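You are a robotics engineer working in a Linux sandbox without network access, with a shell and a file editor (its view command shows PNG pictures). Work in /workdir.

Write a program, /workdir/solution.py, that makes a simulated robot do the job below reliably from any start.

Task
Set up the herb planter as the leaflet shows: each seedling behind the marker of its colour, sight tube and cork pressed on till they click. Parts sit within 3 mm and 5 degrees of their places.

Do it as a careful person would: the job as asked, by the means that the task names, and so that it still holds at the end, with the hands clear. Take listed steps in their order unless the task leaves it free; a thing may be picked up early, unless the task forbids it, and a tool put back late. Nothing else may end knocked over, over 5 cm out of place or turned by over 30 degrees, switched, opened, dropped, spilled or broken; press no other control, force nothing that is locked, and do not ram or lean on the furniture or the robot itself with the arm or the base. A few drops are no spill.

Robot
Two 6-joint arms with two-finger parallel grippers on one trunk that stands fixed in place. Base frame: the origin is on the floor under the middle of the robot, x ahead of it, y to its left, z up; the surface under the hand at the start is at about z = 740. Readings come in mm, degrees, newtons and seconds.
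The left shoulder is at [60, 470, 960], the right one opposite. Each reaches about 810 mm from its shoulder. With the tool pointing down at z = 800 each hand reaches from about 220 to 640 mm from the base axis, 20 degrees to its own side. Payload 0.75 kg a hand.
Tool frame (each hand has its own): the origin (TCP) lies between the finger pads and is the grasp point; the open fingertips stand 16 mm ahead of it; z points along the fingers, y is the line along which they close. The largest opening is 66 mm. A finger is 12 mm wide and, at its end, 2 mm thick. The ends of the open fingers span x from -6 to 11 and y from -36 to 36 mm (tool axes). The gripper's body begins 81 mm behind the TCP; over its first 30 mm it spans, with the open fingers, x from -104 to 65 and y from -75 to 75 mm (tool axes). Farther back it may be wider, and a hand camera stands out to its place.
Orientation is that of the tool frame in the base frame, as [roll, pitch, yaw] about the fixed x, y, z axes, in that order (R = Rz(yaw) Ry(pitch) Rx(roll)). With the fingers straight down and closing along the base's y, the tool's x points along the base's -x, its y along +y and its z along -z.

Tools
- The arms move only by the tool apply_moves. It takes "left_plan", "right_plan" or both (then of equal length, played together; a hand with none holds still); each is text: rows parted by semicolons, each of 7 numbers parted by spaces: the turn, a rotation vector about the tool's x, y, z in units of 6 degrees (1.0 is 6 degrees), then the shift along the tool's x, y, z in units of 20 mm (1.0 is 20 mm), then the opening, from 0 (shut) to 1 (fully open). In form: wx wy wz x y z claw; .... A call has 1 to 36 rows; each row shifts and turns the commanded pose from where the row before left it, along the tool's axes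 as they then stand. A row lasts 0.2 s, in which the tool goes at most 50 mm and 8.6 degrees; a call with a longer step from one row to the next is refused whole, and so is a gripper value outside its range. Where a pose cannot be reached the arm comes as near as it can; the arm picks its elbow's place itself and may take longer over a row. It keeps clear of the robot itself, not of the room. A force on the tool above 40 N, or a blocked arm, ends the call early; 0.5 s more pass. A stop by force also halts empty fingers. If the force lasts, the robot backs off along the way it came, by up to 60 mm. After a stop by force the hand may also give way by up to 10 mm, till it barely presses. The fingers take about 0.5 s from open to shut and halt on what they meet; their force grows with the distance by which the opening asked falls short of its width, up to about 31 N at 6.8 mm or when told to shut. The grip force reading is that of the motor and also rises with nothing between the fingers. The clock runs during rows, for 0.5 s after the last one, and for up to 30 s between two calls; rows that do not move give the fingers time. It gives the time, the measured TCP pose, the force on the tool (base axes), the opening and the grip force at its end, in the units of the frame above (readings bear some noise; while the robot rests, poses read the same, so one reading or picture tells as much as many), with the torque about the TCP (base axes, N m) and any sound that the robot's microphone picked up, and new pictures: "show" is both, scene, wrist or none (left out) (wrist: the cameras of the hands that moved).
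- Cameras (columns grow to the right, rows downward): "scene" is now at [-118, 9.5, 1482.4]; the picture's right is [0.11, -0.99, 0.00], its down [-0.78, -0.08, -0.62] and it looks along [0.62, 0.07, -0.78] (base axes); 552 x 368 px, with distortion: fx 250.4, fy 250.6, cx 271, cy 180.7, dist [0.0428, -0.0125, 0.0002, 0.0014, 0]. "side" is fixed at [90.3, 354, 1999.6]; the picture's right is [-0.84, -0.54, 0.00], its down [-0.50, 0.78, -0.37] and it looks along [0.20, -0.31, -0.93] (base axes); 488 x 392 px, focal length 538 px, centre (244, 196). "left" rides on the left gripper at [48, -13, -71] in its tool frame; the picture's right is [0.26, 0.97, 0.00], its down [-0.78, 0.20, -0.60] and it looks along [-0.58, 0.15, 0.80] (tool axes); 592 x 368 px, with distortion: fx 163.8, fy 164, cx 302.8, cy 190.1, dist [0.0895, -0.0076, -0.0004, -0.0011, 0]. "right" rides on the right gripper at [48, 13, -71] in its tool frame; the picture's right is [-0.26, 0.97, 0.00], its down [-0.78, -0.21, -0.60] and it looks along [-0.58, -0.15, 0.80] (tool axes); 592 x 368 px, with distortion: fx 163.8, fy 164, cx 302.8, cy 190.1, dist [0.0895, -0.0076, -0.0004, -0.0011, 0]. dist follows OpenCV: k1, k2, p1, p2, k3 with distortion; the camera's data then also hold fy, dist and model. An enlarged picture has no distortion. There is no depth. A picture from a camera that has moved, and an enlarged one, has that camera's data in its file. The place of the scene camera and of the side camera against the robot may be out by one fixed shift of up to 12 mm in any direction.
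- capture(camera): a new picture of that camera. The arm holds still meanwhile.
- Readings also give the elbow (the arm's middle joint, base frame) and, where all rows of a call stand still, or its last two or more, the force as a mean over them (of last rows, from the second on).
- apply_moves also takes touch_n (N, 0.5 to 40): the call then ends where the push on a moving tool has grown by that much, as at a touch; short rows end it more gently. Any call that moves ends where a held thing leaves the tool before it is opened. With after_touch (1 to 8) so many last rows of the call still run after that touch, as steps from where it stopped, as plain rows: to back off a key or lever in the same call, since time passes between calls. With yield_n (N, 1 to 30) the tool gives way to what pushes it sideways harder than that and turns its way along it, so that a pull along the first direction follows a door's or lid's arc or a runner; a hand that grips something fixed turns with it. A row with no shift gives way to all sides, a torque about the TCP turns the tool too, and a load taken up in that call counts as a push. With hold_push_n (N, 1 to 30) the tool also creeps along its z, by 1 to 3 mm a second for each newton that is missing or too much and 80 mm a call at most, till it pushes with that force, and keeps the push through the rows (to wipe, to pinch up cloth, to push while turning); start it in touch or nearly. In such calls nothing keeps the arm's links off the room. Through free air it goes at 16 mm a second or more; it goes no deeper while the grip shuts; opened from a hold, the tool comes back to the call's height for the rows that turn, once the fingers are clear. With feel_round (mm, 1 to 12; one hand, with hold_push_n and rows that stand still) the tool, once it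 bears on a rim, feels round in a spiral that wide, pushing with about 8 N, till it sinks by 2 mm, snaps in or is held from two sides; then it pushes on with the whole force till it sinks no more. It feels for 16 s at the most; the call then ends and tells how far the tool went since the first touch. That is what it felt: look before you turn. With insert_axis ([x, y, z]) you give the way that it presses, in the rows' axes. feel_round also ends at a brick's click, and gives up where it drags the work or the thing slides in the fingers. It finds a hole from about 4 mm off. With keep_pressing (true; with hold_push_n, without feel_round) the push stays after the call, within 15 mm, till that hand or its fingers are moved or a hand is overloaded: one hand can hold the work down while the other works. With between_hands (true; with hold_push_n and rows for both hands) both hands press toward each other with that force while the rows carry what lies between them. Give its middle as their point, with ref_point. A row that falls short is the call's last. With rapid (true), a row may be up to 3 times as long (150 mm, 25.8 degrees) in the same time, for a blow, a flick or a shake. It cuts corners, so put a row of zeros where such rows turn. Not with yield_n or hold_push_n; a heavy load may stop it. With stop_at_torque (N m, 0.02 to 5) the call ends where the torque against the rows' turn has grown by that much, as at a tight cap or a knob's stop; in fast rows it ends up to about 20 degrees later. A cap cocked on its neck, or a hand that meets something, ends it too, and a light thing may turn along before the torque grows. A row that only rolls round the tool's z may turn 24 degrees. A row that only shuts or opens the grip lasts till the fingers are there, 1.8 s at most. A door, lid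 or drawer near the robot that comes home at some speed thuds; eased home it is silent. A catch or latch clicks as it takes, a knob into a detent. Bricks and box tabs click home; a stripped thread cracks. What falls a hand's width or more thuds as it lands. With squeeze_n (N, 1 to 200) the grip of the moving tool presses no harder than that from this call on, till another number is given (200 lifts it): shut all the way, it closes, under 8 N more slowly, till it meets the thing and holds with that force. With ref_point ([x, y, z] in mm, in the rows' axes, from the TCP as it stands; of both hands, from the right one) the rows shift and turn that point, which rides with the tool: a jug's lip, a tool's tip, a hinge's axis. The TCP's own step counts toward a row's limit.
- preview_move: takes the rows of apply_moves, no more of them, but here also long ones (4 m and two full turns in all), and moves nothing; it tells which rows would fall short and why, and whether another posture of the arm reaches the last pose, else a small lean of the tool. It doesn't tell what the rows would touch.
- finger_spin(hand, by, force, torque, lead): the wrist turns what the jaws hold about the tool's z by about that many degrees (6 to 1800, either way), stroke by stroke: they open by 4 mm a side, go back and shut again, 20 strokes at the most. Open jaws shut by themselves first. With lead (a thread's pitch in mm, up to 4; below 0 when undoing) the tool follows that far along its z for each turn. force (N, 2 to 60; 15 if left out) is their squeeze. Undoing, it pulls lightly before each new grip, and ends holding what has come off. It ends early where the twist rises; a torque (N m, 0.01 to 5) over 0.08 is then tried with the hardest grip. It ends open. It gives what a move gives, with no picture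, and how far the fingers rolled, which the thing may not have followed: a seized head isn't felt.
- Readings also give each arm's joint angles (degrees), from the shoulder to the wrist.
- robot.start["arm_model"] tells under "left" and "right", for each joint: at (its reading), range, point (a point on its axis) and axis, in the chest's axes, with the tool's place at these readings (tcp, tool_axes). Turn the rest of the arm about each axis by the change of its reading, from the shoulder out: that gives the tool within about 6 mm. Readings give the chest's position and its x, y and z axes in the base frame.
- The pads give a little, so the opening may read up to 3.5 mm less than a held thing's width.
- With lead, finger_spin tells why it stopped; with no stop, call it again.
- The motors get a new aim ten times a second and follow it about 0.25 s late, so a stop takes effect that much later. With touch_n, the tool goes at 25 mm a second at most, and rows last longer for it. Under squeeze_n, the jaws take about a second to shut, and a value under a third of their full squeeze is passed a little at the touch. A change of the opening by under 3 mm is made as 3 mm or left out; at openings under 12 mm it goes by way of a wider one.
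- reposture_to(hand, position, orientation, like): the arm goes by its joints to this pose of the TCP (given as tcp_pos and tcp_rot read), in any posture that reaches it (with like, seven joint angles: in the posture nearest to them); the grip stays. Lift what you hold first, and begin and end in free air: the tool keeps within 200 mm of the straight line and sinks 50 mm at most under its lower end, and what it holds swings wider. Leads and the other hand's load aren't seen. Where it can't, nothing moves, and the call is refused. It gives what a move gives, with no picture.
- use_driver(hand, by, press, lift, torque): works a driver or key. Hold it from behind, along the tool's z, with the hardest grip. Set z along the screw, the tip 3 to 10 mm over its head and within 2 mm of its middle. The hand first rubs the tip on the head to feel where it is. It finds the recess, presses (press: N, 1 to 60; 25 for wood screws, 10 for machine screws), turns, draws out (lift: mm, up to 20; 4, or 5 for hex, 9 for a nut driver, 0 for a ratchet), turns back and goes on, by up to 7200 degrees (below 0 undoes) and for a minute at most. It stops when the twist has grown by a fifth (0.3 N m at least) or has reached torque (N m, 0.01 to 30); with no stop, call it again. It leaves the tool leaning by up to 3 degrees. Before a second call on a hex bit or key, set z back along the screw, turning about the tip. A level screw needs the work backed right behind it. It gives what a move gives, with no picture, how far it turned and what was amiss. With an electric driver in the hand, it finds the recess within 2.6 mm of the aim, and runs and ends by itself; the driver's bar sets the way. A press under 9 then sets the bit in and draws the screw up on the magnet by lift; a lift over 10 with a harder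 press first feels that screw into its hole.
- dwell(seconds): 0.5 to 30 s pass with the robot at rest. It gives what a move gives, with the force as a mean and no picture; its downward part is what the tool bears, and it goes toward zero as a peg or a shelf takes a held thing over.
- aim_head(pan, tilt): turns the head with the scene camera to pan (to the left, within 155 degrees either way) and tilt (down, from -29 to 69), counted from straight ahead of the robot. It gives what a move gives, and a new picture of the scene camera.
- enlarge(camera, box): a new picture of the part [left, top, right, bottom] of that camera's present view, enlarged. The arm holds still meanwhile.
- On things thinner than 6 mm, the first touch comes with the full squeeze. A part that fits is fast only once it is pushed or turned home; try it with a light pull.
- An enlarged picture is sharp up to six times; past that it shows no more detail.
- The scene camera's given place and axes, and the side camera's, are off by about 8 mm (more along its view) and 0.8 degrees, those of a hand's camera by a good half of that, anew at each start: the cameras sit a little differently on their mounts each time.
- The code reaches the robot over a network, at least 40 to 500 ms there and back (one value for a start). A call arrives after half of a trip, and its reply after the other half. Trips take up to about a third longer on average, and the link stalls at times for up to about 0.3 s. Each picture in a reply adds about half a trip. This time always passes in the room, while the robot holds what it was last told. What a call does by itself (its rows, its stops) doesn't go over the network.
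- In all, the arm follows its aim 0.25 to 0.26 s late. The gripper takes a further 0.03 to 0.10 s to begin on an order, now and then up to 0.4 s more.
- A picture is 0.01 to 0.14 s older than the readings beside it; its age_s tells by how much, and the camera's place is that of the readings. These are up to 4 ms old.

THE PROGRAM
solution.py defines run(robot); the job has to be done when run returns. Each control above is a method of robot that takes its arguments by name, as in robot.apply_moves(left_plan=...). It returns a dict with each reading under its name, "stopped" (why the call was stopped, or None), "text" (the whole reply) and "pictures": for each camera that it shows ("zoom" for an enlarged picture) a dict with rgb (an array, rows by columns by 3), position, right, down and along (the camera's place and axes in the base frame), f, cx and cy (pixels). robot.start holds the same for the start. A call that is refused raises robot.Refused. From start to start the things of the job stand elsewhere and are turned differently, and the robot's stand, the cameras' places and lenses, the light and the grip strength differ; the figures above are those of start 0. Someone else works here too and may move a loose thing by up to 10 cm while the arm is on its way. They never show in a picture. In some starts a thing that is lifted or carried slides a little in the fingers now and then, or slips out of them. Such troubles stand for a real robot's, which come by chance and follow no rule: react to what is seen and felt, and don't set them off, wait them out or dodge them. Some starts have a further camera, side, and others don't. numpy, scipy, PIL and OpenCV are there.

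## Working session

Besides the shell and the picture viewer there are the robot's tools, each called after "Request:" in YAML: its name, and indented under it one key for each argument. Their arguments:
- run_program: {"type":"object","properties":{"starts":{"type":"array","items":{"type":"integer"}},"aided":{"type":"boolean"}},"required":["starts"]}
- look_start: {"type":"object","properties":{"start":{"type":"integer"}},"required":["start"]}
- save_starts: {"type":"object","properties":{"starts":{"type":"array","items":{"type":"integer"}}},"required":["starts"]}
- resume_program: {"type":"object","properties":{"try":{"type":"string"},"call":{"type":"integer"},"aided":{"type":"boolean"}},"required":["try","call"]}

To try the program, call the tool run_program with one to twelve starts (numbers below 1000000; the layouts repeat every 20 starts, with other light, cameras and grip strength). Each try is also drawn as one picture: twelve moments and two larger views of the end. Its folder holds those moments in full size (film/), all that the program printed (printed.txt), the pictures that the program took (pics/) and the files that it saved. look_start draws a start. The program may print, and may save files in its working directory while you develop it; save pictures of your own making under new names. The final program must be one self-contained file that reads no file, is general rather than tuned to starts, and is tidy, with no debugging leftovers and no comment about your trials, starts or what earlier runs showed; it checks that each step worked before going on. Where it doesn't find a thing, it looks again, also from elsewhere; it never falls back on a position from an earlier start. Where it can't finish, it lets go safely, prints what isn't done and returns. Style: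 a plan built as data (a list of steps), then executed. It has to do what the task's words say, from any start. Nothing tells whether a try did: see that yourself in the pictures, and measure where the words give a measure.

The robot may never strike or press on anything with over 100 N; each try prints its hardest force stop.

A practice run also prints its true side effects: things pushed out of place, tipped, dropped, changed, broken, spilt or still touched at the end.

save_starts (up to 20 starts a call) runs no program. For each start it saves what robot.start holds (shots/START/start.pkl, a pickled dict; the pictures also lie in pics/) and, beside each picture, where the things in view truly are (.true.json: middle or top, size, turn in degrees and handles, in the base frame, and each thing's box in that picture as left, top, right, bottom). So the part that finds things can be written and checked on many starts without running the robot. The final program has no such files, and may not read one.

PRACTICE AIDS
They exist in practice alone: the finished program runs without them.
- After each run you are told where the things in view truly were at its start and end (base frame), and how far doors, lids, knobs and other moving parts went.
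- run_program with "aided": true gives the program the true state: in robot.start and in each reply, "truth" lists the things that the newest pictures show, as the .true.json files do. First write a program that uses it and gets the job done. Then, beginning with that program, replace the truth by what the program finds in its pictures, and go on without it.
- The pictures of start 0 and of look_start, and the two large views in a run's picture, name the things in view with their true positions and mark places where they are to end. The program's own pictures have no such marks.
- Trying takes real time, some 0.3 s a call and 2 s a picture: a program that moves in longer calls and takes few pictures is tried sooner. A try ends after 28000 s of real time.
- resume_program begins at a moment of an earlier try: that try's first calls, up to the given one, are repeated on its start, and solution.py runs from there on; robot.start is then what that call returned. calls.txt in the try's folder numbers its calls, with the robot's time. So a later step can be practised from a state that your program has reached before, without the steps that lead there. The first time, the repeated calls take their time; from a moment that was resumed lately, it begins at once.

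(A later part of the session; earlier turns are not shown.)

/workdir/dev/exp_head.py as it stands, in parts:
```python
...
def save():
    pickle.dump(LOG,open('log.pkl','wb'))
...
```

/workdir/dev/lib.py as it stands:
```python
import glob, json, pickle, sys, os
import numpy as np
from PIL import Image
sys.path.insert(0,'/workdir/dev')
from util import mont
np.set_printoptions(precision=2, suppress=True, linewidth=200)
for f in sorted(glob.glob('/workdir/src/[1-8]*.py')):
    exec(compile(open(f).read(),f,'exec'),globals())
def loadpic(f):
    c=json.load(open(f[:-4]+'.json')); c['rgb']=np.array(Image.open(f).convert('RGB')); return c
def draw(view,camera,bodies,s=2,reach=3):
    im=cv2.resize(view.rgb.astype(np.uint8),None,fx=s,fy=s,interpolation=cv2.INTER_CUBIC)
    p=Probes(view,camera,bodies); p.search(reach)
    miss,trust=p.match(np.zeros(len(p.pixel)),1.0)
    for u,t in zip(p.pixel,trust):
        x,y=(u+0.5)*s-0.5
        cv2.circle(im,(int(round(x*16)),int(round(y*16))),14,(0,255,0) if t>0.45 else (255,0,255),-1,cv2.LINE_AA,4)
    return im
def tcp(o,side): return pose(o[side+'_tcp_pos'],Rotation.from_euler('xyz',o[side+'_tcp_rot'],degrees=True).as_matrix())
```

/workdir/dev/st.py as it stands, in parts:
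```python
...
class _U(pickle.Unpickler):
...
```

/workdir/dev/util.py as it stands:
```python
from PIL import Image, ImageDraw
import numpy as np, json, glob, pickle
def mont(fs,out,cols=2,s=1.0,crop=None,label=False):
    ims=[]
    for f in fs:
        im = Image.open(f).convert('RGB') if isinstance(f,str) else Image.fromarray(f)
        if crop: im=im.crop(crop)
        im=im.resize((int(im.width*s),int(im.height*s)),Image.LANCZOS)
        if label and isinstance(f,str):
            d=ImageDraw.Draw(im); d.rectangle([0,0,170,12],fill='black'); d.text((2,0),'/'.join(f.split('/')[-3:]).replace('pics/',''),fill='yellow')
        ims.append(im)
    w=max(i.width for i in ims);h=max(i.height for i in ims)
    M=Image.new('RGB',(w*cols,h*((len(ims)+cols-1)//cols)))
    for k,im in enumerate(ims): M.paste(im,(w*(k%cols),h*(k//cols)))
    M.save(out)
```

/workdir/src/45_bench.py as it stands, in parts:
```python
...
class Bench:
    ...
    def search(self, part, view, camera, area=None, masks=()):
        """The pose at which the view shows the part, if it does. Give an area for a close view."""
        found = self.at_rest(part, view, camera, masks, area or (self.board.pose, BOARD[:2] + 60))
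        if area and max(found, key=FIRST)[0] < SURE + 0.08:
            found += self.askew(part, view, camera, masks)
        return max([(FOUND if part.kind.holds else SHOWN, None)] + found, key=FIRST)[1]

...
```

```bash
cd /workdir && ls runs | grep -E "^02[1-9]|^030" | tr '\n' ' '; echo; for r in 023_start6 027_start106 027_start108 027_start110 028_start126; do echo == $r; grep -n "FETCH\|slipped\|SLIP\|thud" runs/$r/dev.txt | sed 's/  */ /g' | cut -c1-130 | head -40; done
```

```text
021_start0 021_start1 022_start1 022_start3 023_start0 023_start10 023_start11 023_start14 023_start6 023_start8 024_start11 024_start3 024_start6 024_start8 025_start8 026_start8 027_start106 027_start108 027_start110 027_start114 028_start123 028_start126 028_start128 028_start130 028_start131 028_start134 029_start140 029_start141 029_start142 029_start143 029_start144 029_start145 029_start147 029_start149 029_start152 029_start156 029_start158 029_start159 030_start160 030_start161 030_start163 030_start166 030_start168 030_start170 030_start171 030_start174 
== 023_start6
6:#20 FETCH float [488.3 240.9 752. ] lean 0 left h-26 t20 t 48.3
26:#49 FETCH deck [491.5 40.9 752. ] lean 0 left h-1 t20 t 95.4
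42:#76 FETCH deck [486.9 20.7 752.1] lean 0 left h-0 t20 t 135.2
80:#149 FETCH tube [634.3 240. 752. ] lean 0 left h-25 t25 t 233.9
112:#198 FETCH cork [564.4 242.6 752. ] lean 0 left h-25 t20 t 310.7
128:#226 FETCH cork [481.9 21.2 752. ] lean 0 right h81 t30 t 355.5
174:#296 FETCH pot [403.9 236.9 752. ] lean 0 left h-85 t25 t 476.5
203:#339 FETCH pot [403. 153.7 752. ] lean 0 left h-115 t35 t 551.1
223:#371 FETCH pot [402.2 70.6 752. ] lean 0 right h15 t40 t 606.0
243:#404 FETCH parsley seedling [402.5 -6.4 752. ] lean 0 right h-5 t40 t 670.8
265:#438 FETCH parsley seedling [604.4 -29.8 789.7] lean 3 right h43 t42 t 738.6
285:#467 FETCH basil seedling [401.8 -76.5 752. ] lean 0 left h-55 t30 t 800.5
307:#504 FETCH basil seedling [608.6 111.5 790.7] lean 2 left h-55 t33 t 879.6
330:#538 FETCH chives seedling [ 401.3 -146.9 752. ] lean 0 left h-65 t40 t 948.0
350:#568 FETCH basil marker [ 625.6 -165.8 752. ] lean 0 right h-2 t40 t 1007.4
370:#599 FETCH basil marker [562.9 -28.8 780. ] lean 0 left h-11 t45 t 1072.6
392:#642 FETCH chives marker [ 485.2 -164.3 752. ] lean 0 right h9 t55 t 1155.8
463:chives marker: the chives marker has slipped out of the right hand
== 027_start106
6:#20 FETCH float [499.8 248.5 752. ] lean 0 left h-25 t20 t 58.4
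26:#55 FETCH deck [504.5 48.4 752. ] lean 0 left h-0 t20 t 125.4
63:#131 FETCH tube [645.6 248.6 752. ] lean 0 left h-25 t25 t 250.1
144:#272 FETCH cork [575.9 250.7 752. ] lean 0 left h-25 t20 t 492.6
158:#301 FETCH cork [496.5 31.2 752. ] lean 0 right h80 t30 t 543.6
186:#350 FETCH pot [415.4 243.7 752. ] lean 0 left h-85 t25 t 645.6
241:#438 FETCH pot [415.2 160.6 752. ] lean 0 left h-115 t35 t 806.0
264:#479 FETCH pot [415. 77.4 752. ] lean 0 right h15 t40 t 884.5
284:#512 FETCH parsley seedling [415.8 0.4 752. ] lean 0 right h-5 t40 t 957.2
301:#540 FETCH parsley seedling [494.6 76.1 752. ] lean 0 right h39 t40 t 1014.8
321:#574 FETCH basil seedling [415.7 -69.8 752. ] lean 0 left h-55 t30 t 1078.5
352:#635 FETCH chives seedling [ 415.5 -140.1 752. ] lean 0 left h-65 t40 t 1193.1
378:#679 FETCH basil marker [ 639.8 -157.1 752. ] lean 0 right h-1 t35 t 1274.8
410:#734 FETCH basil marker [573.9 -21.3 780. ] lean 0 left h-10 t45 t 1374.6
419:basil marker: the basil marker has slipped out of the left hand
== 027_start108
6:#20 FETCH float [450.8 144.2 752. ] lean 0 left h-55 t25 t 51.7
26:#55 FETCH deck [455.6 -56.1 752. ] lean 0 left h-0 t30 t 105.8
75:deck: the deck has slipped out of the left hand
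== 027_start110
6:#20 FETCH float [456.6 239.9 752. ] lean 0 left h-35 t15 t 51.5
66:#126 FETCH deck [461.2 39.8 752. ] lean 0 left h-0 t25 t 197.5
75:deck: the deck has slipped out of the left hand
77:#146 FETCH deck [461.5 43. 752. ] lean 0 left h-0 t25 t 231.4
134:#253 FETCH tube [602.4 239.8 752. ] lean 0 left h-25 t15 t 375.5
161:#297 FETCH cork [532.4 242.2 752. ] lean 0 left h35 t45 t 440.1
217:#394 FETCH pot [372. 235.2 752. ] lean 0 left h-5 t15 t 583.2
245:#444 FETCH pot [371.9 152. 752. ] lean 0 left h-105 t25 t 661.6
265:#478 FETCH pot [371.7 68.9 752. ] lean 0 right h5 t30 t 718.2
285:#512 FETCH parsley seedling [372.1 -8.1 752. ] lean 0 right h15 t30 t 780.9
316:#562 FETCH basil seedling [372. -78.2 752. ] lean 0 left h-65 t20 t 859.7
341:#607 FETCH chives seedling [ 371.8 -148.6 752. ] lean 0 left h-65 t35 t 942.4
361:#641 FETCH basil marker [ 596.1 -166. 752. ] lean 0 right h-1 t30 t 1001.5
381:#678 FETCH basil marker [532.5 -30.6 780. ] lean 0 left h-0 t40 t 1064.3
401:#713 FETCH chives marker [ 456.4 -165.5 752. ] lean 0 right h4 t45 t 1123.8
439:#788 FETCH chives marker [534. -29.9 780. ] lean 0 left h-1 t45 t 1233.6
513:#919 FETCH parsley marker [ 525.6 -165.7 752. ] lean 0 right h-2 t25 t 1431.3
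== 028_start126
6:#20 FETCH float [470.3 240.8 752. ] lean 0 left h-25 t20 t 49.0
26:#56 FETCH deck [474.8 40.6 752. ] lean 0 left h-0 t20 t 109.0
40:#82 FETCH deck [467. 20.1 752. ] lean 0 left h-0 t20 t 148.1
48:Trouble: the deck has slipped out of the left hand
50:#103 FETCH deck [467. 21.9 752. ] lean 0 left h-1 t20 t 180.7
59:Trouble: the deck has slipped out of the left hand
61:#127 FETCH deck [466.1 27.7 752. ] lean 0 left h-2 t20 t 223.4
65:#134 FETCH deck [481.5 1.5 752. ] lean 0 left h-2 t20 t 243.2
79:#159 FETCH deck [465.1 19.2 752. ] lean 0 left h-0 t20 t 286.1
93:#185 FETCH deck [463.6 20.4 752. ] lean 0 left h-1 t20 t 324.3
107:#210 FETCH deck [463.9 19.6 752. ] lean 0 left h-1 t20 t 359.5
136:#267 FETCH tube [616. 240.9 752. ] lean 0 left h-25 t25 t 436.1
163:#313 FETCH cork [546. 243.2 752. ] lean 0 left h-25 t20 t 513.7
177:#339 FETCH cork [464.8 20.5 752. ] lean 0 right h80 t30 t 558.1
207:#396 FETCH pot [385.7 236.2 752. ] lean 0 left h55 t35 t 662.4
230:#433 FETCH pot [385.6 152.8 752. ] lean 0 left h-115 t35 t 731.8
250:#466 FETCH pot [385.4 69.7 752. ] lean 0 right h15 t40 t 792.5
270:#505 FETCH parsley seedling [385.9 -7.5 752. ] lean 0 right h-5 t40 t 870.6
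290:#539 FETCH basil seedling [385.9 -77.7 752. ] lean 0 left h-55 t30 t 935.8
310:#572 FETCH chives seedling [ 385.7 -148.1 752. ] lean 0 left h-65 t40 t 999.2
330:#606 FETCH basil marker [ 610. -165.3 752. ] lean 0 right h-2 t40 t 1061.6
334:#614 FETCH basil marker [ 609.2 -165.3 752. ] lean 0 right h-0 t40 t 1084.0
354:#651 FETCH basil marker [547.2 -28.8 780. ] lean 0 left h-10 t45 t 1153.3
374:#690 FETCH chives marker [ 469.4 -164.7 752. ] lean 0 right h9 t55 t 1229.6
383:Trouble: the chives marker has slipped out of the right hand
```

```bash
cd /workdir/dev && cat st.py show.py t14.py | head -120; ls
```

```text
from lib import *
import io
class _U(pickle.Unpickler):
    def persistent_load(s, p): return {'robot': lambda: None, 'kind': lambda: KINDS[p[1]], 'step': lambda: PLAN[p[1]], 'cls': lambda: globals()[p[1]]}[p[0]]()
def state(run,call=None):
    S=pickle.load(open(glob.glob('/workdir/runs/%s/states.pkl'%run)[0],'rb'))
    call=max(c for c in S if call is None or c<=call)
    j=Job.__new__(Job);j.__dict__.update(_U(io.BytesIO(S[call])).load());return j,call
def desc(T): return 'h%.0f t%.0f' % (np.degrees(np.arctan2(-T[0, 1], T[1, 1])), np.degrees(np.arccos(-T[2, 2])))
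"""show.py RUN CALL... : overlay of logged fits"""
from lib import *
def bodies_of(e):
    out=[]
    for b in e['bodies']:
        if b['name']: out.append(Body(KINDS[b['name']].shape,b['pose'],None,b['rides'],b['used']))
        else: out.append(finger_masks(e['gap']))
    return out
def picmap(run):
    cs=[int(l.split()[0]) for l in open(run+'/calls.txt') if l.split() and l.split()[-1] in('aim_head','capture','enlarge')]
    ps=sorted((p for p in glob.glob(run+'/pics/*.png') if not os.path.basename(p).startswith('000')),key=lambda p:int(os.path.basename(p).split('_')[0]))
    return dict(zip(cs,ps))
def views_of(run,e):
    m=picmap(run)
    V=[View(loadpic(m[c]),e['mount']) for c in e['calls']]
    for v in V[1:]: v.drift=v.mount@inverse(V[0].given)@v.given@inverse(v.mount)
    return V
if __name__=='__main__':
    run=glob.glob('/workdir/runs/'+sys.argv[1])[0]; L=pickle.load(open(run+'/log.pkl','rb')); ims=[]
    raw='raw' in sys.argv
    for c in sys.argv[2:]:
        if not c.isdigit(): continue
        e=[e for e in L if int(c) in e['calls']][-1]
        v=views_of(run,e)[e['calls'].index(int(c))]
        ims.append(cv2.resize(v.rgb.astype(np.uint8),None,fx=1.3,fy=1.3) if raw else draw(v,e["out"][0],bodies_of(e),1.3))
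    h=max(i.shape[0] for i in ims); w=max(i.shape[1] for i in ims)
    ims=[np.pad(i,((0,h-i.shape[0]),(0,w-i.shape[1]),(0,0))) for i in ims]
    if len(ims)%2 and len(ims)>1: ims.append(0*ims[0])
    im=np.vstack([np.hstack(ims[i:i+2]) for i in range(0,len(ims),2)])
    Image.fromarray(im).save('/workdir/dev/o.png')
from lib import *
import time
SH={'trough':trough_shape(),'board':board_shape(),'deck':deck_shape(),'float':float_shape(),'tube':tube_shape(),'cork':cork_shape(),'pot':pot_shape()}
for h,(c,z) in HERBS.items(): SH[h]=seedling_shape(c,z);SH[h+'m']=marker_shape(c)
LAY=dict(trough=[(510,-5)],board=[(430,-5)],deck=[(394,-5)],pot=[(305,190),(305,107),(305,24)],basil=[(305,-123)],chives=[(305,-193)],parsley=[(305,-53)],basilm=[(530,-210)],parsleym=[(460,-210)],chivesm=[(390,-210)],cork=[(465,197)],float=[(390,195)],tube=[(535,195)])
SHIFT={0:(0,0),1:(0,0),2:(0,0),4:(0,0),5:(0,0),7:(0,0),15:(0,0),17:(0,0),3:(0,-50),9:(0,-50),13:(0,-50),14:(0,-100),18:(0,-100),8:(50,-50),16:(50,-50),11:(50,0),19:(50,0),10:(50,50),12:(50,50),6:(100,50)}
def grid(c,half,step): return np.array([(c[0]+x,c[1]+y,752) for x in np.arange(-half[0],half[0]+.1,step) for y in np.arange(-half[1],half[1]+.1,step)])
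if __name__=='__main__':
  for d in sorted(glob.glob('../runs/00[789]*')+glob.glob('../runs/010*'))[::2]:
    st=int(d.split('start')[1]);sh=np.array(SHIFT[st%20])
    v=View(loadpic(d+'/pics/005_zoom.png'));out=[]
    for n in SH:
        t=time.time();big=n in('trough','board','deck');step=6 if big else 3
        pl=grid(np.array([430,-5])+sh,(60,60) if n=='board' else (220,290),step)
        att=[upright((0,0,0),y) for y in (np.arange(-12,13,4) if big else [0])]
        f=scan(v,v.given,SH[n],att,pl,step);best=[]
        for s,T in f:
            if all(norm(T[:2,3]-b[1][:2,3])>20 for b in best): best.append((s,T))
        k=len(LAY[n]);e=[min(norm(T[:2,3]-sh-p) for p in LAY[n]) for s,T in best[:k]]
        out.append('%s %.2f/%.2f e%.0f %.1fs'%(n,best[k-1][0] if len(best)>=k else 0,best[k][0] if len(best)>k else 0,max(e),time.time()-t))
    print(st,' | '.join(out))
D.pkl
ba.py
build.sh
e1.py
e2.py
ed.py
exp1.py
exp2.py
exp3.py
exp4.py
exp5.py
exp6.py
exp_head.py
finger.pkl
jl.py
lg
lib.py
model0.py
o.png
o1.png
opt.json
pecks.py
plot.py
poses.pkl
seat.py
show.py
src_021
src_023
src_026
src_029
src_030
st.py
t1.py
t10.py
t11.py
t12.py
t13.py
t14.py
t15.py
t16.py
t17.py
t2.py
t20.py
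t21.py
t22.py
t23.py
t24.py
t25.py
t26.py
t3.py
t30.py
t31.py
t32.py
t33.py
t34.py
t35.py
t36.py
t37.py
t38.py
t4.py
t40.py
t41.py
t42.py
t43.py
t44.py
t45.py
t5.py
t50.py
t51.py
t52.py
t53.py
t6.py
t60.py
t61.py
t62.py
t63.py
t64.py
t65.py
t7.py
t8.py
t9.py
tr
util.py
wrap.py
```

```bash
cd /workdir/dev && cat lib.py && cat > sv.py <<'E'
"""sv.py RUN idx... : show scout views with truth middle"""
from st import *
from st import _U
def load(run):
    return [_U(io.BytesIO(b)).load() for b in pickle.load(open(glob.glob('/workdir/runs/%s/search.pkl'%run)[0],'rb'))]
if __name__=='__main__':
    ims=[]
    for a in sys.argv[1:]:
        run,idx=a.split(':'); L=load(run)
        for i in idx.split(','):
            e=L[int(i)]; im=e['view'].rgb.astype(np.uint8).copy()
            cv2.putText(im,'%s %s #%d'%(run,e['part'].name,e['call']),(5,15),0,0.5,(255,255,255),1); ims.append(im)
    while len(ims)%3: ims.append(0*ims[0])
    Image.fromarray(np.vstack([np.hstack(ims[i:i+3]) for i in range(0,len(ims),3)])).save('o.png')
E
python3 sv.py '031*140:0,1,2' '031*143:0' '031*146:0,1' '031*148:0,1,2'
```

```text
import glob, json, pickle, sys, os
import numpy as np
from PIL import Image
sys.path.insert(0,'/workdir/dev')
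from util import mont
np.set_printoptions(precision=2, suppress=True, linewidth=200)
for f in sorted(glob.glob('/workdir/src/[1-8]*.py')):
    exec(compile(open(f).read(),f,'exec'),globals())
def loadpic(f):
    c=json.load(open(f[:-4]+'.json')); c['rgb']=np.array(Image.open(f).convert('RGB')); return c
def draw(view,camera,bodies,s=2,reach=3):
    im=cv2.resize(view.rgb.astype(np.uint8),None,fx=s,fy=s,interpolation=cv2.INTER_CUBIC)
    p=Probes(view,camera,bodies); p.search(reach)
    miss,trust=p.match(np.zeros(len(p.pixel)),1.0)
    for u,t in zip(p.pixel,trust):
        x,y=(u+0.5)*s-0.5
        cv2.circle(im,(int(round(x*16)),int(round(y*16))),14,(0,255,0) if t>0.45 else (255,0,255),-1,cv2.LINE_AA,4)
    return im
def tcp(o,side): return pose(o[side+'_tcp_pos'],Rotation.from_euler('xyz',o[side+'_tcp_rot'],degrees=True).as_matrix())
```

View /workdir/dev/o.png

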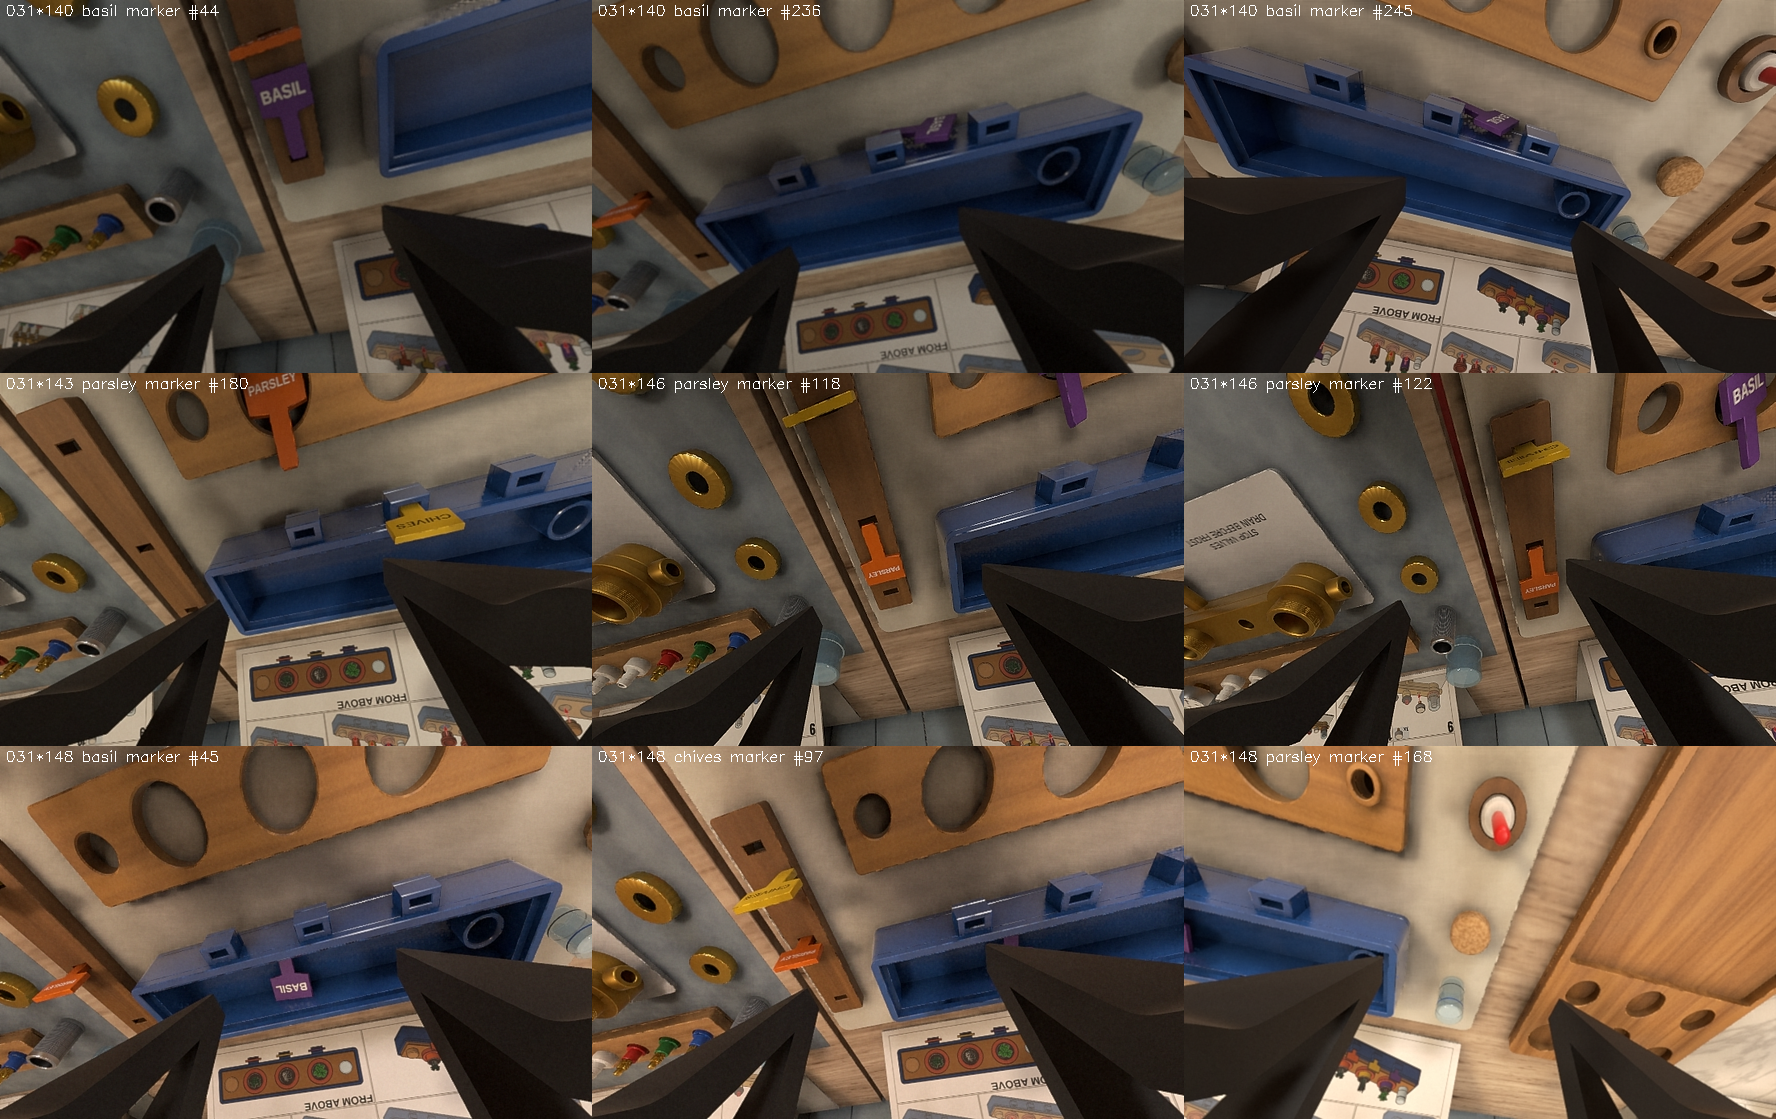

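```bash
cd /workdir && W=170 dev/lg 031_start140 40 226 | grep -v "line_up\|sink" | head -120
```

```text
#40 search basil marker [(np.float64(0.64), 90), (np.float64(0.41), 0), (np.float64(0.38), 90), (np.float64(0.38), 0)]
#40 survey missing ['basil marker'] 
 TILTED basil marker [502.0, -210.0, 770.0] -90.0 90
#40 SCOUT basil marker
#42 fit1 right d=[1.1 -0.1 -0.3 -0.2 0 0.1] 0.90
#44 search basil marker [(np.float64(0.97), 104), (np.float64(0.96), 138), (np.float64(0.78), 122), (np.float64(0.73), 94)]
#44 SCOUTED basil marker [527.3 -212.5 772.6] lean 104 toward -179 roll 4 trough [535.7 -7.8 752]
#44 FETCH basil marker [553.4 -212.1 779.3] lean 104 right h-180 t30 t 115.5
#44 GRASP right h-180 t30 pad [-3.9 0 43] width 36.0
#47 fit2 right d=[-1.4 -4.8 -1.4 0.6 0.3 0.3] 0.97 | basil marker [0.6 -0.7 -2.7 4.1 7.2 -0.1] 148/0.99
#51 fit1 right d=[-0.7 0.2 0.7 -0.4 -0.2 -0.1] 0.96 | basil marker [0 -0.1 -2.4 0.8 2.4 0.1] 400/0.93
#58 shut 35.7
#60 fit1 right d=[0.5 0.2 -0.4 0 0.1 0] 0.86 | basil marker [0.5 0.2 0.7 0.6 -3.6 0.3] 326/0.95
#63 PUT basil marker gap 34.8 h1 t72
#67 fit2 right d=[-7.1 -2.2 2.8 0.3 0.3 1.3] 0.74 | trough [0 -0.7 0 0 0 -0.2] 1820/0.75 | basil marker [0.1 -0.1 0.1 0.1 -0.7 0.4] 354/1.00
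#67 off [-2.4 -1.5 25.9 -0.7 -0.6 1.5] gap 34.8 F [-2.6 -7.1 2.1]
#70 fit2 right d=[-0.2 -2.2 0.7 0.2 0 0.5] 0.73 | trough [0 -1 0 0 0 -0.5] 1840/0.72 | basil marker [0.1 0.1 0 -0.1 0.1 -0.2] 345/0.98
#70 off [0.4 0.9 26 0.3 -0.7 1.1] gap 34.8 F [-4.1 -8 5.3]
#80 fit2 right d=[0.5 -0.9 -0.2 0 0.1 0.2] 0.70 | trough [-0.1 -0.9 0 0 0 -0.3] 1884/0.70 | basil marker [0.2 0.1 -0.1 0 -1.1 -0.3] 339/0.98
#80 off [2.4 2.1 25.9 0.9 -1.5 0.3] gap 34.8 F [1.3 7.3 2.5]
#88 fit2 right d=[0.9 -0.5 0 0 0.2 0.2] 0.74 | trough [0.1 -0.7 0 0 0 -0.5] 1886/0.76 | basil marker [-0.5 -0.2 0.3 -0.3 2.1 0.5] 341/0.97
#88 off [0.1 1.6 26.2 1.4 1.7 0.8] gap 34.8 F [0.6 -1.7 7.8]
#95 fit2 right d=[-0.5 -0.9 0.1 0 -0.1 0.2] 0.79 | trough [0.3 -0.3 0 0 0 -0.4] 1864/0.79 | basil marker [0.1 0 -0.1 0.4 -0.9 0.1] 343/0.98
#95 off [0.2 1.9 26.2 0.6 -1.7 0.1] gap 34.8 F [2.3 5.7 4.6]
#104 fit2 right d=[-0.6 -0.3 0.2 0 0.1 0.1] 0.77 | trough [-0.2 -0.2 0 0 0 0.1] 1876/0.77 | basil marker [0.1 0.1 -0.2 0 -0.1 -0.4] 345/0.94
#104 off [1.4 3 26.2 -0.2 -0.6 0.1] gap 34.8 F [-2.4 -1.6 6.5]
#111 fit2 right d=[0.7 1.4 -0.5 -0.1 -0.2 -0.3] 0.76 | trough [-0.4 -0.3 0 0 0 0.5] 1907/0.76 | basil marker [0 0 -0.1 0.1 0.3 0.2] 344/0.95
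#111 off [2.3 4.6 25.7 1.3 -0.4 -0.8] gap 34.8 F [2.6 8.6 3.3]
#118 fit2 right d=[1 0.6 0 -0.1 0.2 -0.2] 0.76 | trough [0.6 0 0 0 0 -0.5] 1875/0.77 | basil marker [-0.1 0 -0.1 0.1 0.3 -0.1] 340/0.95
#118 off [0 1.1 25.7 0.8 0.1 0.3] gap 34.8 F [3 2.9 5.6]
#124 fit2 right d=[0.9 0.6 -0.1 0 -0.3 -0.3] 0.80 | trough [0.2 0.4 0 0 0 0] 1852/0.79 | basil marker [-0.2 -0.1 -0.5 0.3 2 0.2] 339/0.99
#124 off [0.3 1.1 25.3 0.3 0.7 -0.2] gap 34.8 F [-2.8 -2.9 11.8]
#130 fit2 right d=[1.2 0.8 -0.1 0 0.1 -0.3] 0.78 | trough [0.7 0.4 0 0 0 -0.5] 1829/0.80 | basil marker [-0.2 0 0 -0.1 1.5 0] 333/0.99
#130 off [0.5 1.7 25.3 0.7 1.3 0.4] gap 34.8 F [4.5 7.3 5.2]
#137 fit2 right d=[-0.1 -1.1 0.2 0.1 0.1 0] 0.80 | trough [0.7 1.1 0 0 0 -0.6] 1766/0.81 | basil marker [-0.1 0 0.2 -0.4 -0.1 -0.3] 334/0.99
#137 off [-0.8 -0.5 25.6 1.1 -0.7 1.1] gap 34.8 F [4.2 8.9 6.1]
Trouble: the right hand cannot reach that far
#142 search chives seedling [(np.float64(1.0), 0), (np.float64(0.96), 0), (np.float64(0.0), 0), (np.float64(0.0), 0)]
#142 search chives marker [(np.float64(0.97), 0), (np.float64(0.0), 0), (np.float64(0.0), 0), (np.float64(0.0), 0)]
#142 search parsley marker [(np.float64(1.0), 0), (np.float64(0.0), 0), (np.float64(0.0), 0), (np.float64(0.0), 0)]
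#142 survey missing ['basil marker'] 
#142 PUT stop (-44.6, 0.0, 28) gap 34.8 h1 t75
#145 fit2 right d=[3.5 -2 -0.4 0.2 0.1 0.7] 0.78 | trough [-0.1 0.1 0 0 0 -0.1] 1912/0.78 | basil marker [-0.2 -0.1 0.2 0.1 -1.6 -0.2] 287/0.98
#145 off [10.7 -12.2 18 -3.4 -1.3 0.2] gap 34.8 F [-3.9 -5.9 6.2]
#148 fit2 right d=[0.9 -0.2 -0.5 0 -0.3 -0.6] 0.73 | trough [-0.1 0 0 0 0 0.1] 1798/0.74 | basil marker [0.2 0 0 0 -1 -0.2] 279/0.96
#148 off [11.2 -8.6 18.8 0.7 -1.4 -1.4] gap 34.8 F [3.5 1.6 -3.5]
#158 fit2 right d=[-0.6 0.5 -0.3 0.1 -0.5 0.1] 0.74 | trough [0.1 -0.1 0 0 0 0] 2011/0.74 | basil marker [-0.2 0 0 -0.3 0.7 0.4] 351/0.97
#158 off [0 3.4 23.9 1.2 0 0.6] gap 34.8 F [0.7 3.7 -3.9]
#169 fit2 right d=[-3.1 0.1 1.1 0.2 0.4 0.2] 0.73 | trough [0.6 0 0 0 0 -0.1] 2012/0.74 | basil marker [0 0 -0.1 -0.1 0.1 0] 358/0.99
#169 off [-4.5 1.5 24.7 0.8 0 0.2] gap 34.8 F [0.6 0.9 -2.9]
#182 fit2 right d=[0.7 0 -0.2 0.1 0 0] 0.74 | trough [-0.1 0 0 0 0 0] 1954/0.74 | basil marker [-0.1 0 -0.1 -0.1 1 0] 336/1.00
#182 off [0.4 1.6 25.1 0.8 0.7 0] gap 34.8 F [0.9 0.3 0]
#190 fit2 right d=[0.8 -0.5 -0.2 -0.1 -0.1 0.3] 0.78 | trough [-0.2 0.1 0 0 0 -0.2] 1892/0.78 | basil marker [-0.1 0 -0.3 -0.1 1.9 -0.1] 321/1.00
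#190 off [1.7 1.5 24.7 0.6 1.1 0.3] gap 34.8 F [2.5 3.9 2.8]
#198 fit2 right d=[-0.2 0.5 0.3 -0.1 0.3 -1] 0.78 | trough [0 -0.1 0 0 0 0.6] 1904/0.80 | basil marker [-0.1 0 -0.4 -0.5 1.8 -0.3] 341/1.00
#198 off [-5 2.7 23.3 0.3 2 -0.2] gap 34.8 F [1.6 6.5 -2.5]
#212 fit2 right d=[2.8 -0.9 -0.5 -0.4 1.3 0] 0.71 | trough [-1 0.2 0 0 0 -0.1] 1891/0.73 | basil marker [0.2 0 -0.2 0.2 -3.3 0] 251/0.98
#212 off [-0.6 2.9 7.8 -0.5 -2.1 0.8] gap 34.8 F [-1.3 0.6 1.6]
#215 fit2 right d=[3.8 1.6 -0.3 -0.3 -0.4 0.3] 0.79 | trough [-0.9 -0.4 0 0 0 -0.2] 822/0.80 | basil marker [0.1 -0.1 0 -0.8 -0.1 -0.2] 235/0.99
#215 off [2.6 4.9 -2.1 -0.1 -0.4 1.6] gap 34.8 F [-2.1 -3.2 1.9]
#220 fit3 right d=[-7.7 4.4 -0.1 0.4 -2 0.9] 0.75 | basil marker [11.3 -2.4 0 -0.3 3.5 0.7] 295/0.53
#220 off [19.9 0.1 0 -0.3 3.5 2.2] gap 48.0 F [2 6.3 -2.9]
Trouble: the basil marker does not sit in its place
#225 search basil marker [(np.float64(0.68), 90), (np.float64(0.53), 0), (np.float64(0.47), 90), (np.float64(0.4), 0)]
#225 survey missing ['basil marker'] 
 TILTED basil marker [461.0, 13.0, 767.0] 89.0 68
#225 SCOUT basil marker
```

```bash
cd /workdir && W=170 dev/lg 028_start126 686 712; W=170 dev/lg 028_start126 80 126;  W=170 dev/lg 027_start106 730 760; W=170 dev/lg 027_start110 126 146; W=170 dev/lg 027_start108 55 135 | tail -12; grep -n "slid\|slip\|left the" runs/028_start126/*.txt | cut -c1-200 | head
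```

```text
#690 fit1 left d=[0.7 0 0.3 0.1 0 0] 0.96 | basil marker [0 0 0.4 -0.1 -0.8 1] 340/0.98
#690 off [1.4 -0.7 0.4 -0.1 -0.8 0.2] gap 47.6 F [0.5 -0.1 -2.3]
#690 FETCH chives marker [469.4 -164.7 752] lean 0 right h9 t55 t 1229.6
#693 fit1 right d=[0.5 -1.6 -0.7 0.1 0.2 0.4] 0.92 | chives marker [3.9 0 0 0 0 0.2] 126/0.98
#697 fit1 right d=[0 0.3 0 -0.1 -0.2 -0.2] 0.93 | chives marker [-0.2 -0.1 0 0 0 -0.2] 331/0.99
#699 line_up 2 [-0.1 0 0 -0.2 0.6 0] up 4.0
#700 sink 1 [0.3 0.4 0 -0.1 0.5 0.1] F [-0.6 -0.3 1.7]
#701 shut 34.7
#703 fit1 right d=[0 0.2 0 -0.1 0.2 -0.1] 0.89 | chives marker [-1.4 -0.2 0 -0.2 2.1 -0.3] 274/1.00
#705 PUT chives marker gap 34.7 h10 t56
 #706 ['stopped in row 10 (right hand): the held thing left the tool; the commanded pose is now the measured one']
Trouble: the chives marker has slipped out of the right hand
#712 survey missing ['chives marker'] float 0.00
 TILTED chives marker [512.0, -91.0, 754.0] 24.0 90
Trouble: no chives marker is in sight
#82 fit1 left d=[0.2 -0.4 0.6 -0.1 0.2 0] 0.96 | deck [-0.2 -0.4 0.9 0.2 0 -0.1] 1412/0.95
#82 off [2.4 -0.5 0.9 0.2 0 0.2] gap 65.8 F [0.6 -0.2 -1.7]
#82 FETCH deck [467 20.1 752] lean 0 left h-0 t20 t 148.1
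#84 fit1 left d=[0.4 0.2 -0.6 0.2 -0.1 0.1] 0.98 | deck [0.4 0.6 0 0 0 -0.2] 567/0.96
#88 fit1 left d=[0.1 0.1 -0.5 -0.1 -0.1 -0.1] 0.96 | deck [0.1 0.1 0 0 0 -0.1] 975/0.94
#90 line_up 2 [0 -0.1 0 0.1 0 0] up 5.4
#92 sink 2 [-0.6 -0.9 -1.1 0 0.1 -0.4] F [-2 1.4 1.3]
#93 shut 53.8
#95 fit1 left d=[-0.6 0.2 0.2 0 -0.1 0] 0.95 | deck [0.4 -0.2 -0.6 0.1 -0.2 0.7] 801/0.96
 #97 ['stopped in row 8 (left hand): the held thing left the tool; the commanded pose is now the measured one']
Trouble: the deck has slipped out of the left hand
#103 survey missing [] 
#103 FETCH deck [467 21.9 752] lean 0 left h-1 t20 t 180.7
#105 fit1 left d=[0.2 -0.1 -0.1 0 0.2 0] 0.95 | deck [-0.6 -0.6 0 0 0 0] 576/0.94
#109 fit1 left d=[0 0 0.2 0 -0.2 -0.2] 0.95 | deck [-0.4 0.1 0 0 0 -0.2] 977/0.93
#114 line_up 5 [0 -0.1 0 0.3 0.4 -0.1] up 7.0
#115 sink 1 [0.5 -0.6 0.6 0.2 0.2 -0.4] F [-0.6 -0.3 1.1]
#116 shut 54.0
#118 fit1 left d=[-0.6 0.2 0.1 -0.1 0 -0.1] 0.93 | deck [-0.4 -0.4 -0.5 -0.3 -0.3 -0.1] 809/0.95
#120 PUT deck gap 53.8 h-1 t19
 #121 ['stopped in row 6 (left hand): the held thing left the tool; the commanded pose is now the measured one']
Trouble: the deck has slipped out of the left hand
#734 fit1 right d=[-0.7 -0.3 -0.3 0.1 -0.1 0.1] 0.96 | basil marker [-2 0 0.2 -0.3 -0.3 0.2] 316/0.99
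#734 off [0 -0.5 0.2 -0.3 -0.3 0.4] gap 48.0 F [2.4 2.1 -1.3]
#734 FETCH basil marker [573.9 -21.3 780] lean 0 left h-10 t45 t 1374.6
#737 fit2 left d=[-1.8 1.8 -0.3 -0.4 0.3 0.1] 0.92 | basil marker [0.1 -0.1 0 0 0 -1.4] 106/0.97
#741 fit1 left d=[0.6 0.4 0.1 -0.1 0.3 -0.2] 0.92 | basil marker [0.4 0.3 0 0 0 -0.3] 335/0.90
#743 line_up 2 [0 0 0 0 0.7 0] up 3.1
#744 sink 1 [0.9 -0.1 0.1 0 0.5 0.2] F [2.1 -2.5 0.8]
#745 shut 33.8
#747 fit1 left d=[0.3 0.2 0.1 0 0.2 -0.1] 0.91 | basil marker [-0.8 -0.1 1.2 -2.2 -1.2 -2.6] 263/0.95
#748 PUT basil marker gap 33.8 h-14 t43
 #749 ['stopped in row 5 (left hand): the held thing left the tool; the commanded pose is now the measured one']
basil marker: the basil marker has slipped out of the left hand
#755 survey missing ['basil marker'] float 0.00
basil marker: no basil marker is in sight
#758 survey missing ['basil marker'] float 0.00
basil marker: no basil marker is in sight
#126 fit1 left d=[0 -0.2 0 0 0.1 0] 0.90 | float [-1.6 0.9 0.2 -0.4 -0.4 0] 182/0.88
#126 off [-0.8 -1.2 0.2 -0.4 -0.4 0] gap 19.8 F [1.5 -1 -2.1]
#126 FETCH deck [461.2 39.8 752] lean 0 left h-0 t25 t 197.5
#128 fit1 left d=[-1 0.4 -0.5 0.3 -0.5 0.2] 0.91 | deck [-0.9 0.2 0 0 0 -0.2] 810/0.89
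#132 fit1 left d=[0.5 0.1 0 0 -0.1 -0.1] 0.87 | deck [0.2 0.4 0 0 0 0.1] 1430/0.84 | ?pot 49/0.00
#134 line_up 2 [0 -0.1 0 -0.1 0 0] up 7.4
#135 sink 1 [0.4 0.1 -0.3 -0.1 0 -0.1] F [-1.6 0.8 1.3]
#136 shut 28.8
#138 fit1 left d=[-0.2 -0.9 0.7 0 0.3 0.2] 0.84 | ?pot 62/0.06 | deck [-0.4 -0.2 -0.1 -0.2 -0.5 0] 1223/0.90
#139 PUT deck gap 28.8 h-0 t24
 #140 ['stopped in row 5 (left hand): the held thing left the tool; the commanded pose is now the measured one']
deck: the deck has slipped out of the left hand
#146 survey missing [] 
#146 FETCH deck [461.5 43 752] lean 0 left h-0 t25 t 231.4
#115 fit2 left d=[0.4 0 0 0.1 0.1 -0.1] 0.83 | trough [0.1 0 0 0 0 0.1] 1069/0.81 | deck [-0.1 0 0 -0.1 -0.1 0] 1672/0.86
#115 off [1.4 -1.5 18.6 -2.3 -0.6 0.1] gap 53.8 F [-5.4 5.4 -0.3]
#116 line_up 1 [0.1 -0.1 0 0.2 -0.2 0] up 6.0
#118 sink 2 [0.9 -1 0.7 0.2 -0.5 0.1] F [-2.1 1.4 2.9]
#122 fit2 left d=[0.8 0.8 -0.1 -0.2 0.1 -0.1] 0.82 | trough [0.5 0.6 0 0 0 0] 1102/0.83 | deck [0 0.1 0.1 0.2 0.1 0] 1672/0.81
#122 off [1.6 -1.8 14.8 -2.3 -0.4 0] gap 53.8 F [6.3 -6.2 -4.3]
#124 line_up 2 [0.1 -0.2 0 -0.2 0.2 0] up 3.0
#125 sink 1 [0.9 -0.5 2.3 -0.3 0 0.2] F [0.8 -0.5 0.9]
#129 fit2 left d=[0.2 0.4 -0.1 -0.1 0 0] 0.83 | trough [0.2 0.3 0 0 0 0.1] 1152/0.82 | deck [0 0 -0.1 0 0 0] 1670/0.79
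#129 off [-0.8 -1.2 16.1 -2.3 0.1 -0.1] gap 53.8 F [0.7 -1.4 -3.6]
#131 line_up 2 [-0.1 0.1 0 -0.1 0.1 0] up 6.8
#132 sink 1 [1.3 -2.2 7.3 -0.9 -0.4 0] F [0.5 -0.7 0.8]
runs/028_start126/dev.txt:47:      #97 ['stopped in row 8 (left hand): the held thing left the tool; the commanded pose is now the measured one']
runs/028_start126/dev.txt:48:Trouble: the deck has slipped out of the left hand
runs/028_start126/dev.txt:58:      #121 ['stopped in row 6 (left hand): the held thing left the tool; the commanded pose is now the measured one']
runs/028_start126/dev.txt:59:Trouble: the deck has slipped out of the left hand
runs/028_start126/dev.txt:382:      #706 ['stopped in row 10 (right hand): the held thing left the tool; the commanded pose is now the measured one']
runs/028_start126/dev.txt:383:Trouble: the chives marker has slipped out of the right hand
```

```bash
cd /workdir/dev && cat t61.py; grep -h "search" ../runs/030*/dev.txt | head -3; grep -h "^#7 survey" ../runs/02[789]*/dev.txt ../runs/030*/dev.txt | sort | uniq -c | sort -rn | head -30
```

```text
"""replay of the first survey on all recorded runs"""
from show import *
from t14 import LAY,SHIFT
from multiprocessing import Pool
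class Rep:
    def __init__(s,run):
        s.p=sorted((p for p in glob.glob(run+'/pics/*.png') if not os.path.basename(p).startswith('000')),key=lambda p:int(os.path.basename(p).split('_')[0]))
    def nxt(s,k):
        f=s.p.pop(0); assert k in f,(k,f); return {'pictures':{k:loadpic(f)}}
    def aim_head(s,**k): return s.nxt('scene')
    def capture(s,**k): return s.nxt('scene')
    def enlarge(s,**k): return s.nxt('zoom')
def ok(run):
    l=[x.split()[-1] for x in open(run+'/calls.txt').read().split('\n')[:7] if x.split()]
    return l==['apply_moves','apply_moves','aim_head','enlarge','capture','enlarge','enlarge']
SUP={}
_rf=Bench.refit
def one(run):
    import time;t=time.time()
    b=Bench(Rep(run))
    last={}
    _run=Fit.run
    def fr(s,v,r): _run(s,v,r); last['f']=s; return s
    Fit.run=fr
    sups=[];_ar=Bench.at_rest
    def ar(s,part,*a): r=_ar(s,part,*a); sups.append((round(max(x[0] for x in r),2),part.name)); return r
    Bench.at_rest=ar
    try: b.survey()
    except Exception as e: return os.path.basename(run)+' ERR %r'%e
    finally: Fit.run=_run; Bench.at_rest=_ar
    T=inverse(b.trough.pose); out=os.path.basename(run)+' board %s yaw %.1f sup %.2f'%((T@b.board.pose)[:2,3].round(1),yaw_of(T@b.board.pose),last['f'].bodies[1].support)
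    out+=' min %.2f'%min(x.support for x in last['f'].bodies)
    out+=' %s cam %s'%(' '.join('%s %s'%x for x in sorted(sups)[:2]),b.fix[:3,3].round())
    for p in b.parts[2:]:
        n=p.name.replace(' seedling','').replace(' marker','m')
        if p.pose is None: out+=' MISSING '+n; continue
        e=min(norm((T@p.pose)[:2,3]-(np.array(q)-(510,-5))) for q in LAY[n])
        if e>4 or lean_of(p.pose)>0.1 or abs(p.pose[2,3]-752)>0.5: out+=' | %s e%.1f z%.0f l%.0f'%(n,e,p.pose[2,3],lean_of(p.pose))
    return out+' %.0fs'%(time.time()-t)
if __name__=='__main__':
    runs=[r for r in sorted(glob.glob('/workdir/runs/'+(sys.argv[1] if len(sys.argv)>1 else '*'))) if os.path.exists(r+'/calls.txt') and ok(r)]
    for o in Pool(2).imap(one,runs): print(o,flush=True)
     30 #7 survey missing [] 
```

```bash
cd /workdir/dev && timeout 560 python3 t61.py '03*'
```

```text
030_start160 board [-80.7  -0.2] yaw -0.1 sup 0.97 min 0.95 0.88 board 0.96 cork cam [ 2.  1. -1.] 23s
030_start161 board [-80.9  -0.2] yaw -0.1 sup 0.96 min 0.96 0.85 board 0.96 cork cam [-0. 16.  0.] 22s
030_start163 board [-80.6  -0.1] yaw -0.0 sup 0.96 min 0.92 0.86 board 0.9 tube cam [7. 5. 0.] 23s
030_start166 board [-80.8  -0.1] yaw -0.1 sup 0.91 min 0.91 0.77 board 0.96 deck cam [-1.  5.  1.] 22s
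030_start168 board [-80.9  -0. ] yaw -0.1 sup 0.97 min 0.88 0.85 board 0.86 chives marker cam [ 2. -3. -8.] 23s
030_start170 board [-80.8  -0.1] yaw -0.1 sup 0.91 min 0.91 0.79 board 0.93 cork cam [ 4. 13. -7.] 24s
030_start171 board [-80.7  -0. ] yaw -0.1 sup 0.94 min 0.94 0.85 board 0.96 chives seedling cam [ 7. -8. -3.] 24s
030_start174 board [-81.1  -0.1] yaw -0.1 sup 0.97 min 0.92 0.87 board 0.91 tube cam [ 9.  1. -9.] 23s
031_start140 board [-81.   -0.2] yaw -0.1 sup 0.96 min 0.92 0.85 board 0.9 basil marker cam [ 14.  -3. -18.] 23s
031_start143 board [-80.6  -0.1] yaw -0.0 sup 0.99 min 0.95 0.89 board 0.95 pot cam [ 6.  1. -5.] 23s
031_start146 board [-80.8  -0.1] yaw -0.1 sup 0.89 min 0.89 0.77 board 0.94 pot cam [ 3. -5. -3.] 23s
031_start148 board [-80.8   0. ] yaw -0.1 sup 1.00 min 0.93 0.89 board 0.93 tube cam [ 2. -2. -7.] 22s
```

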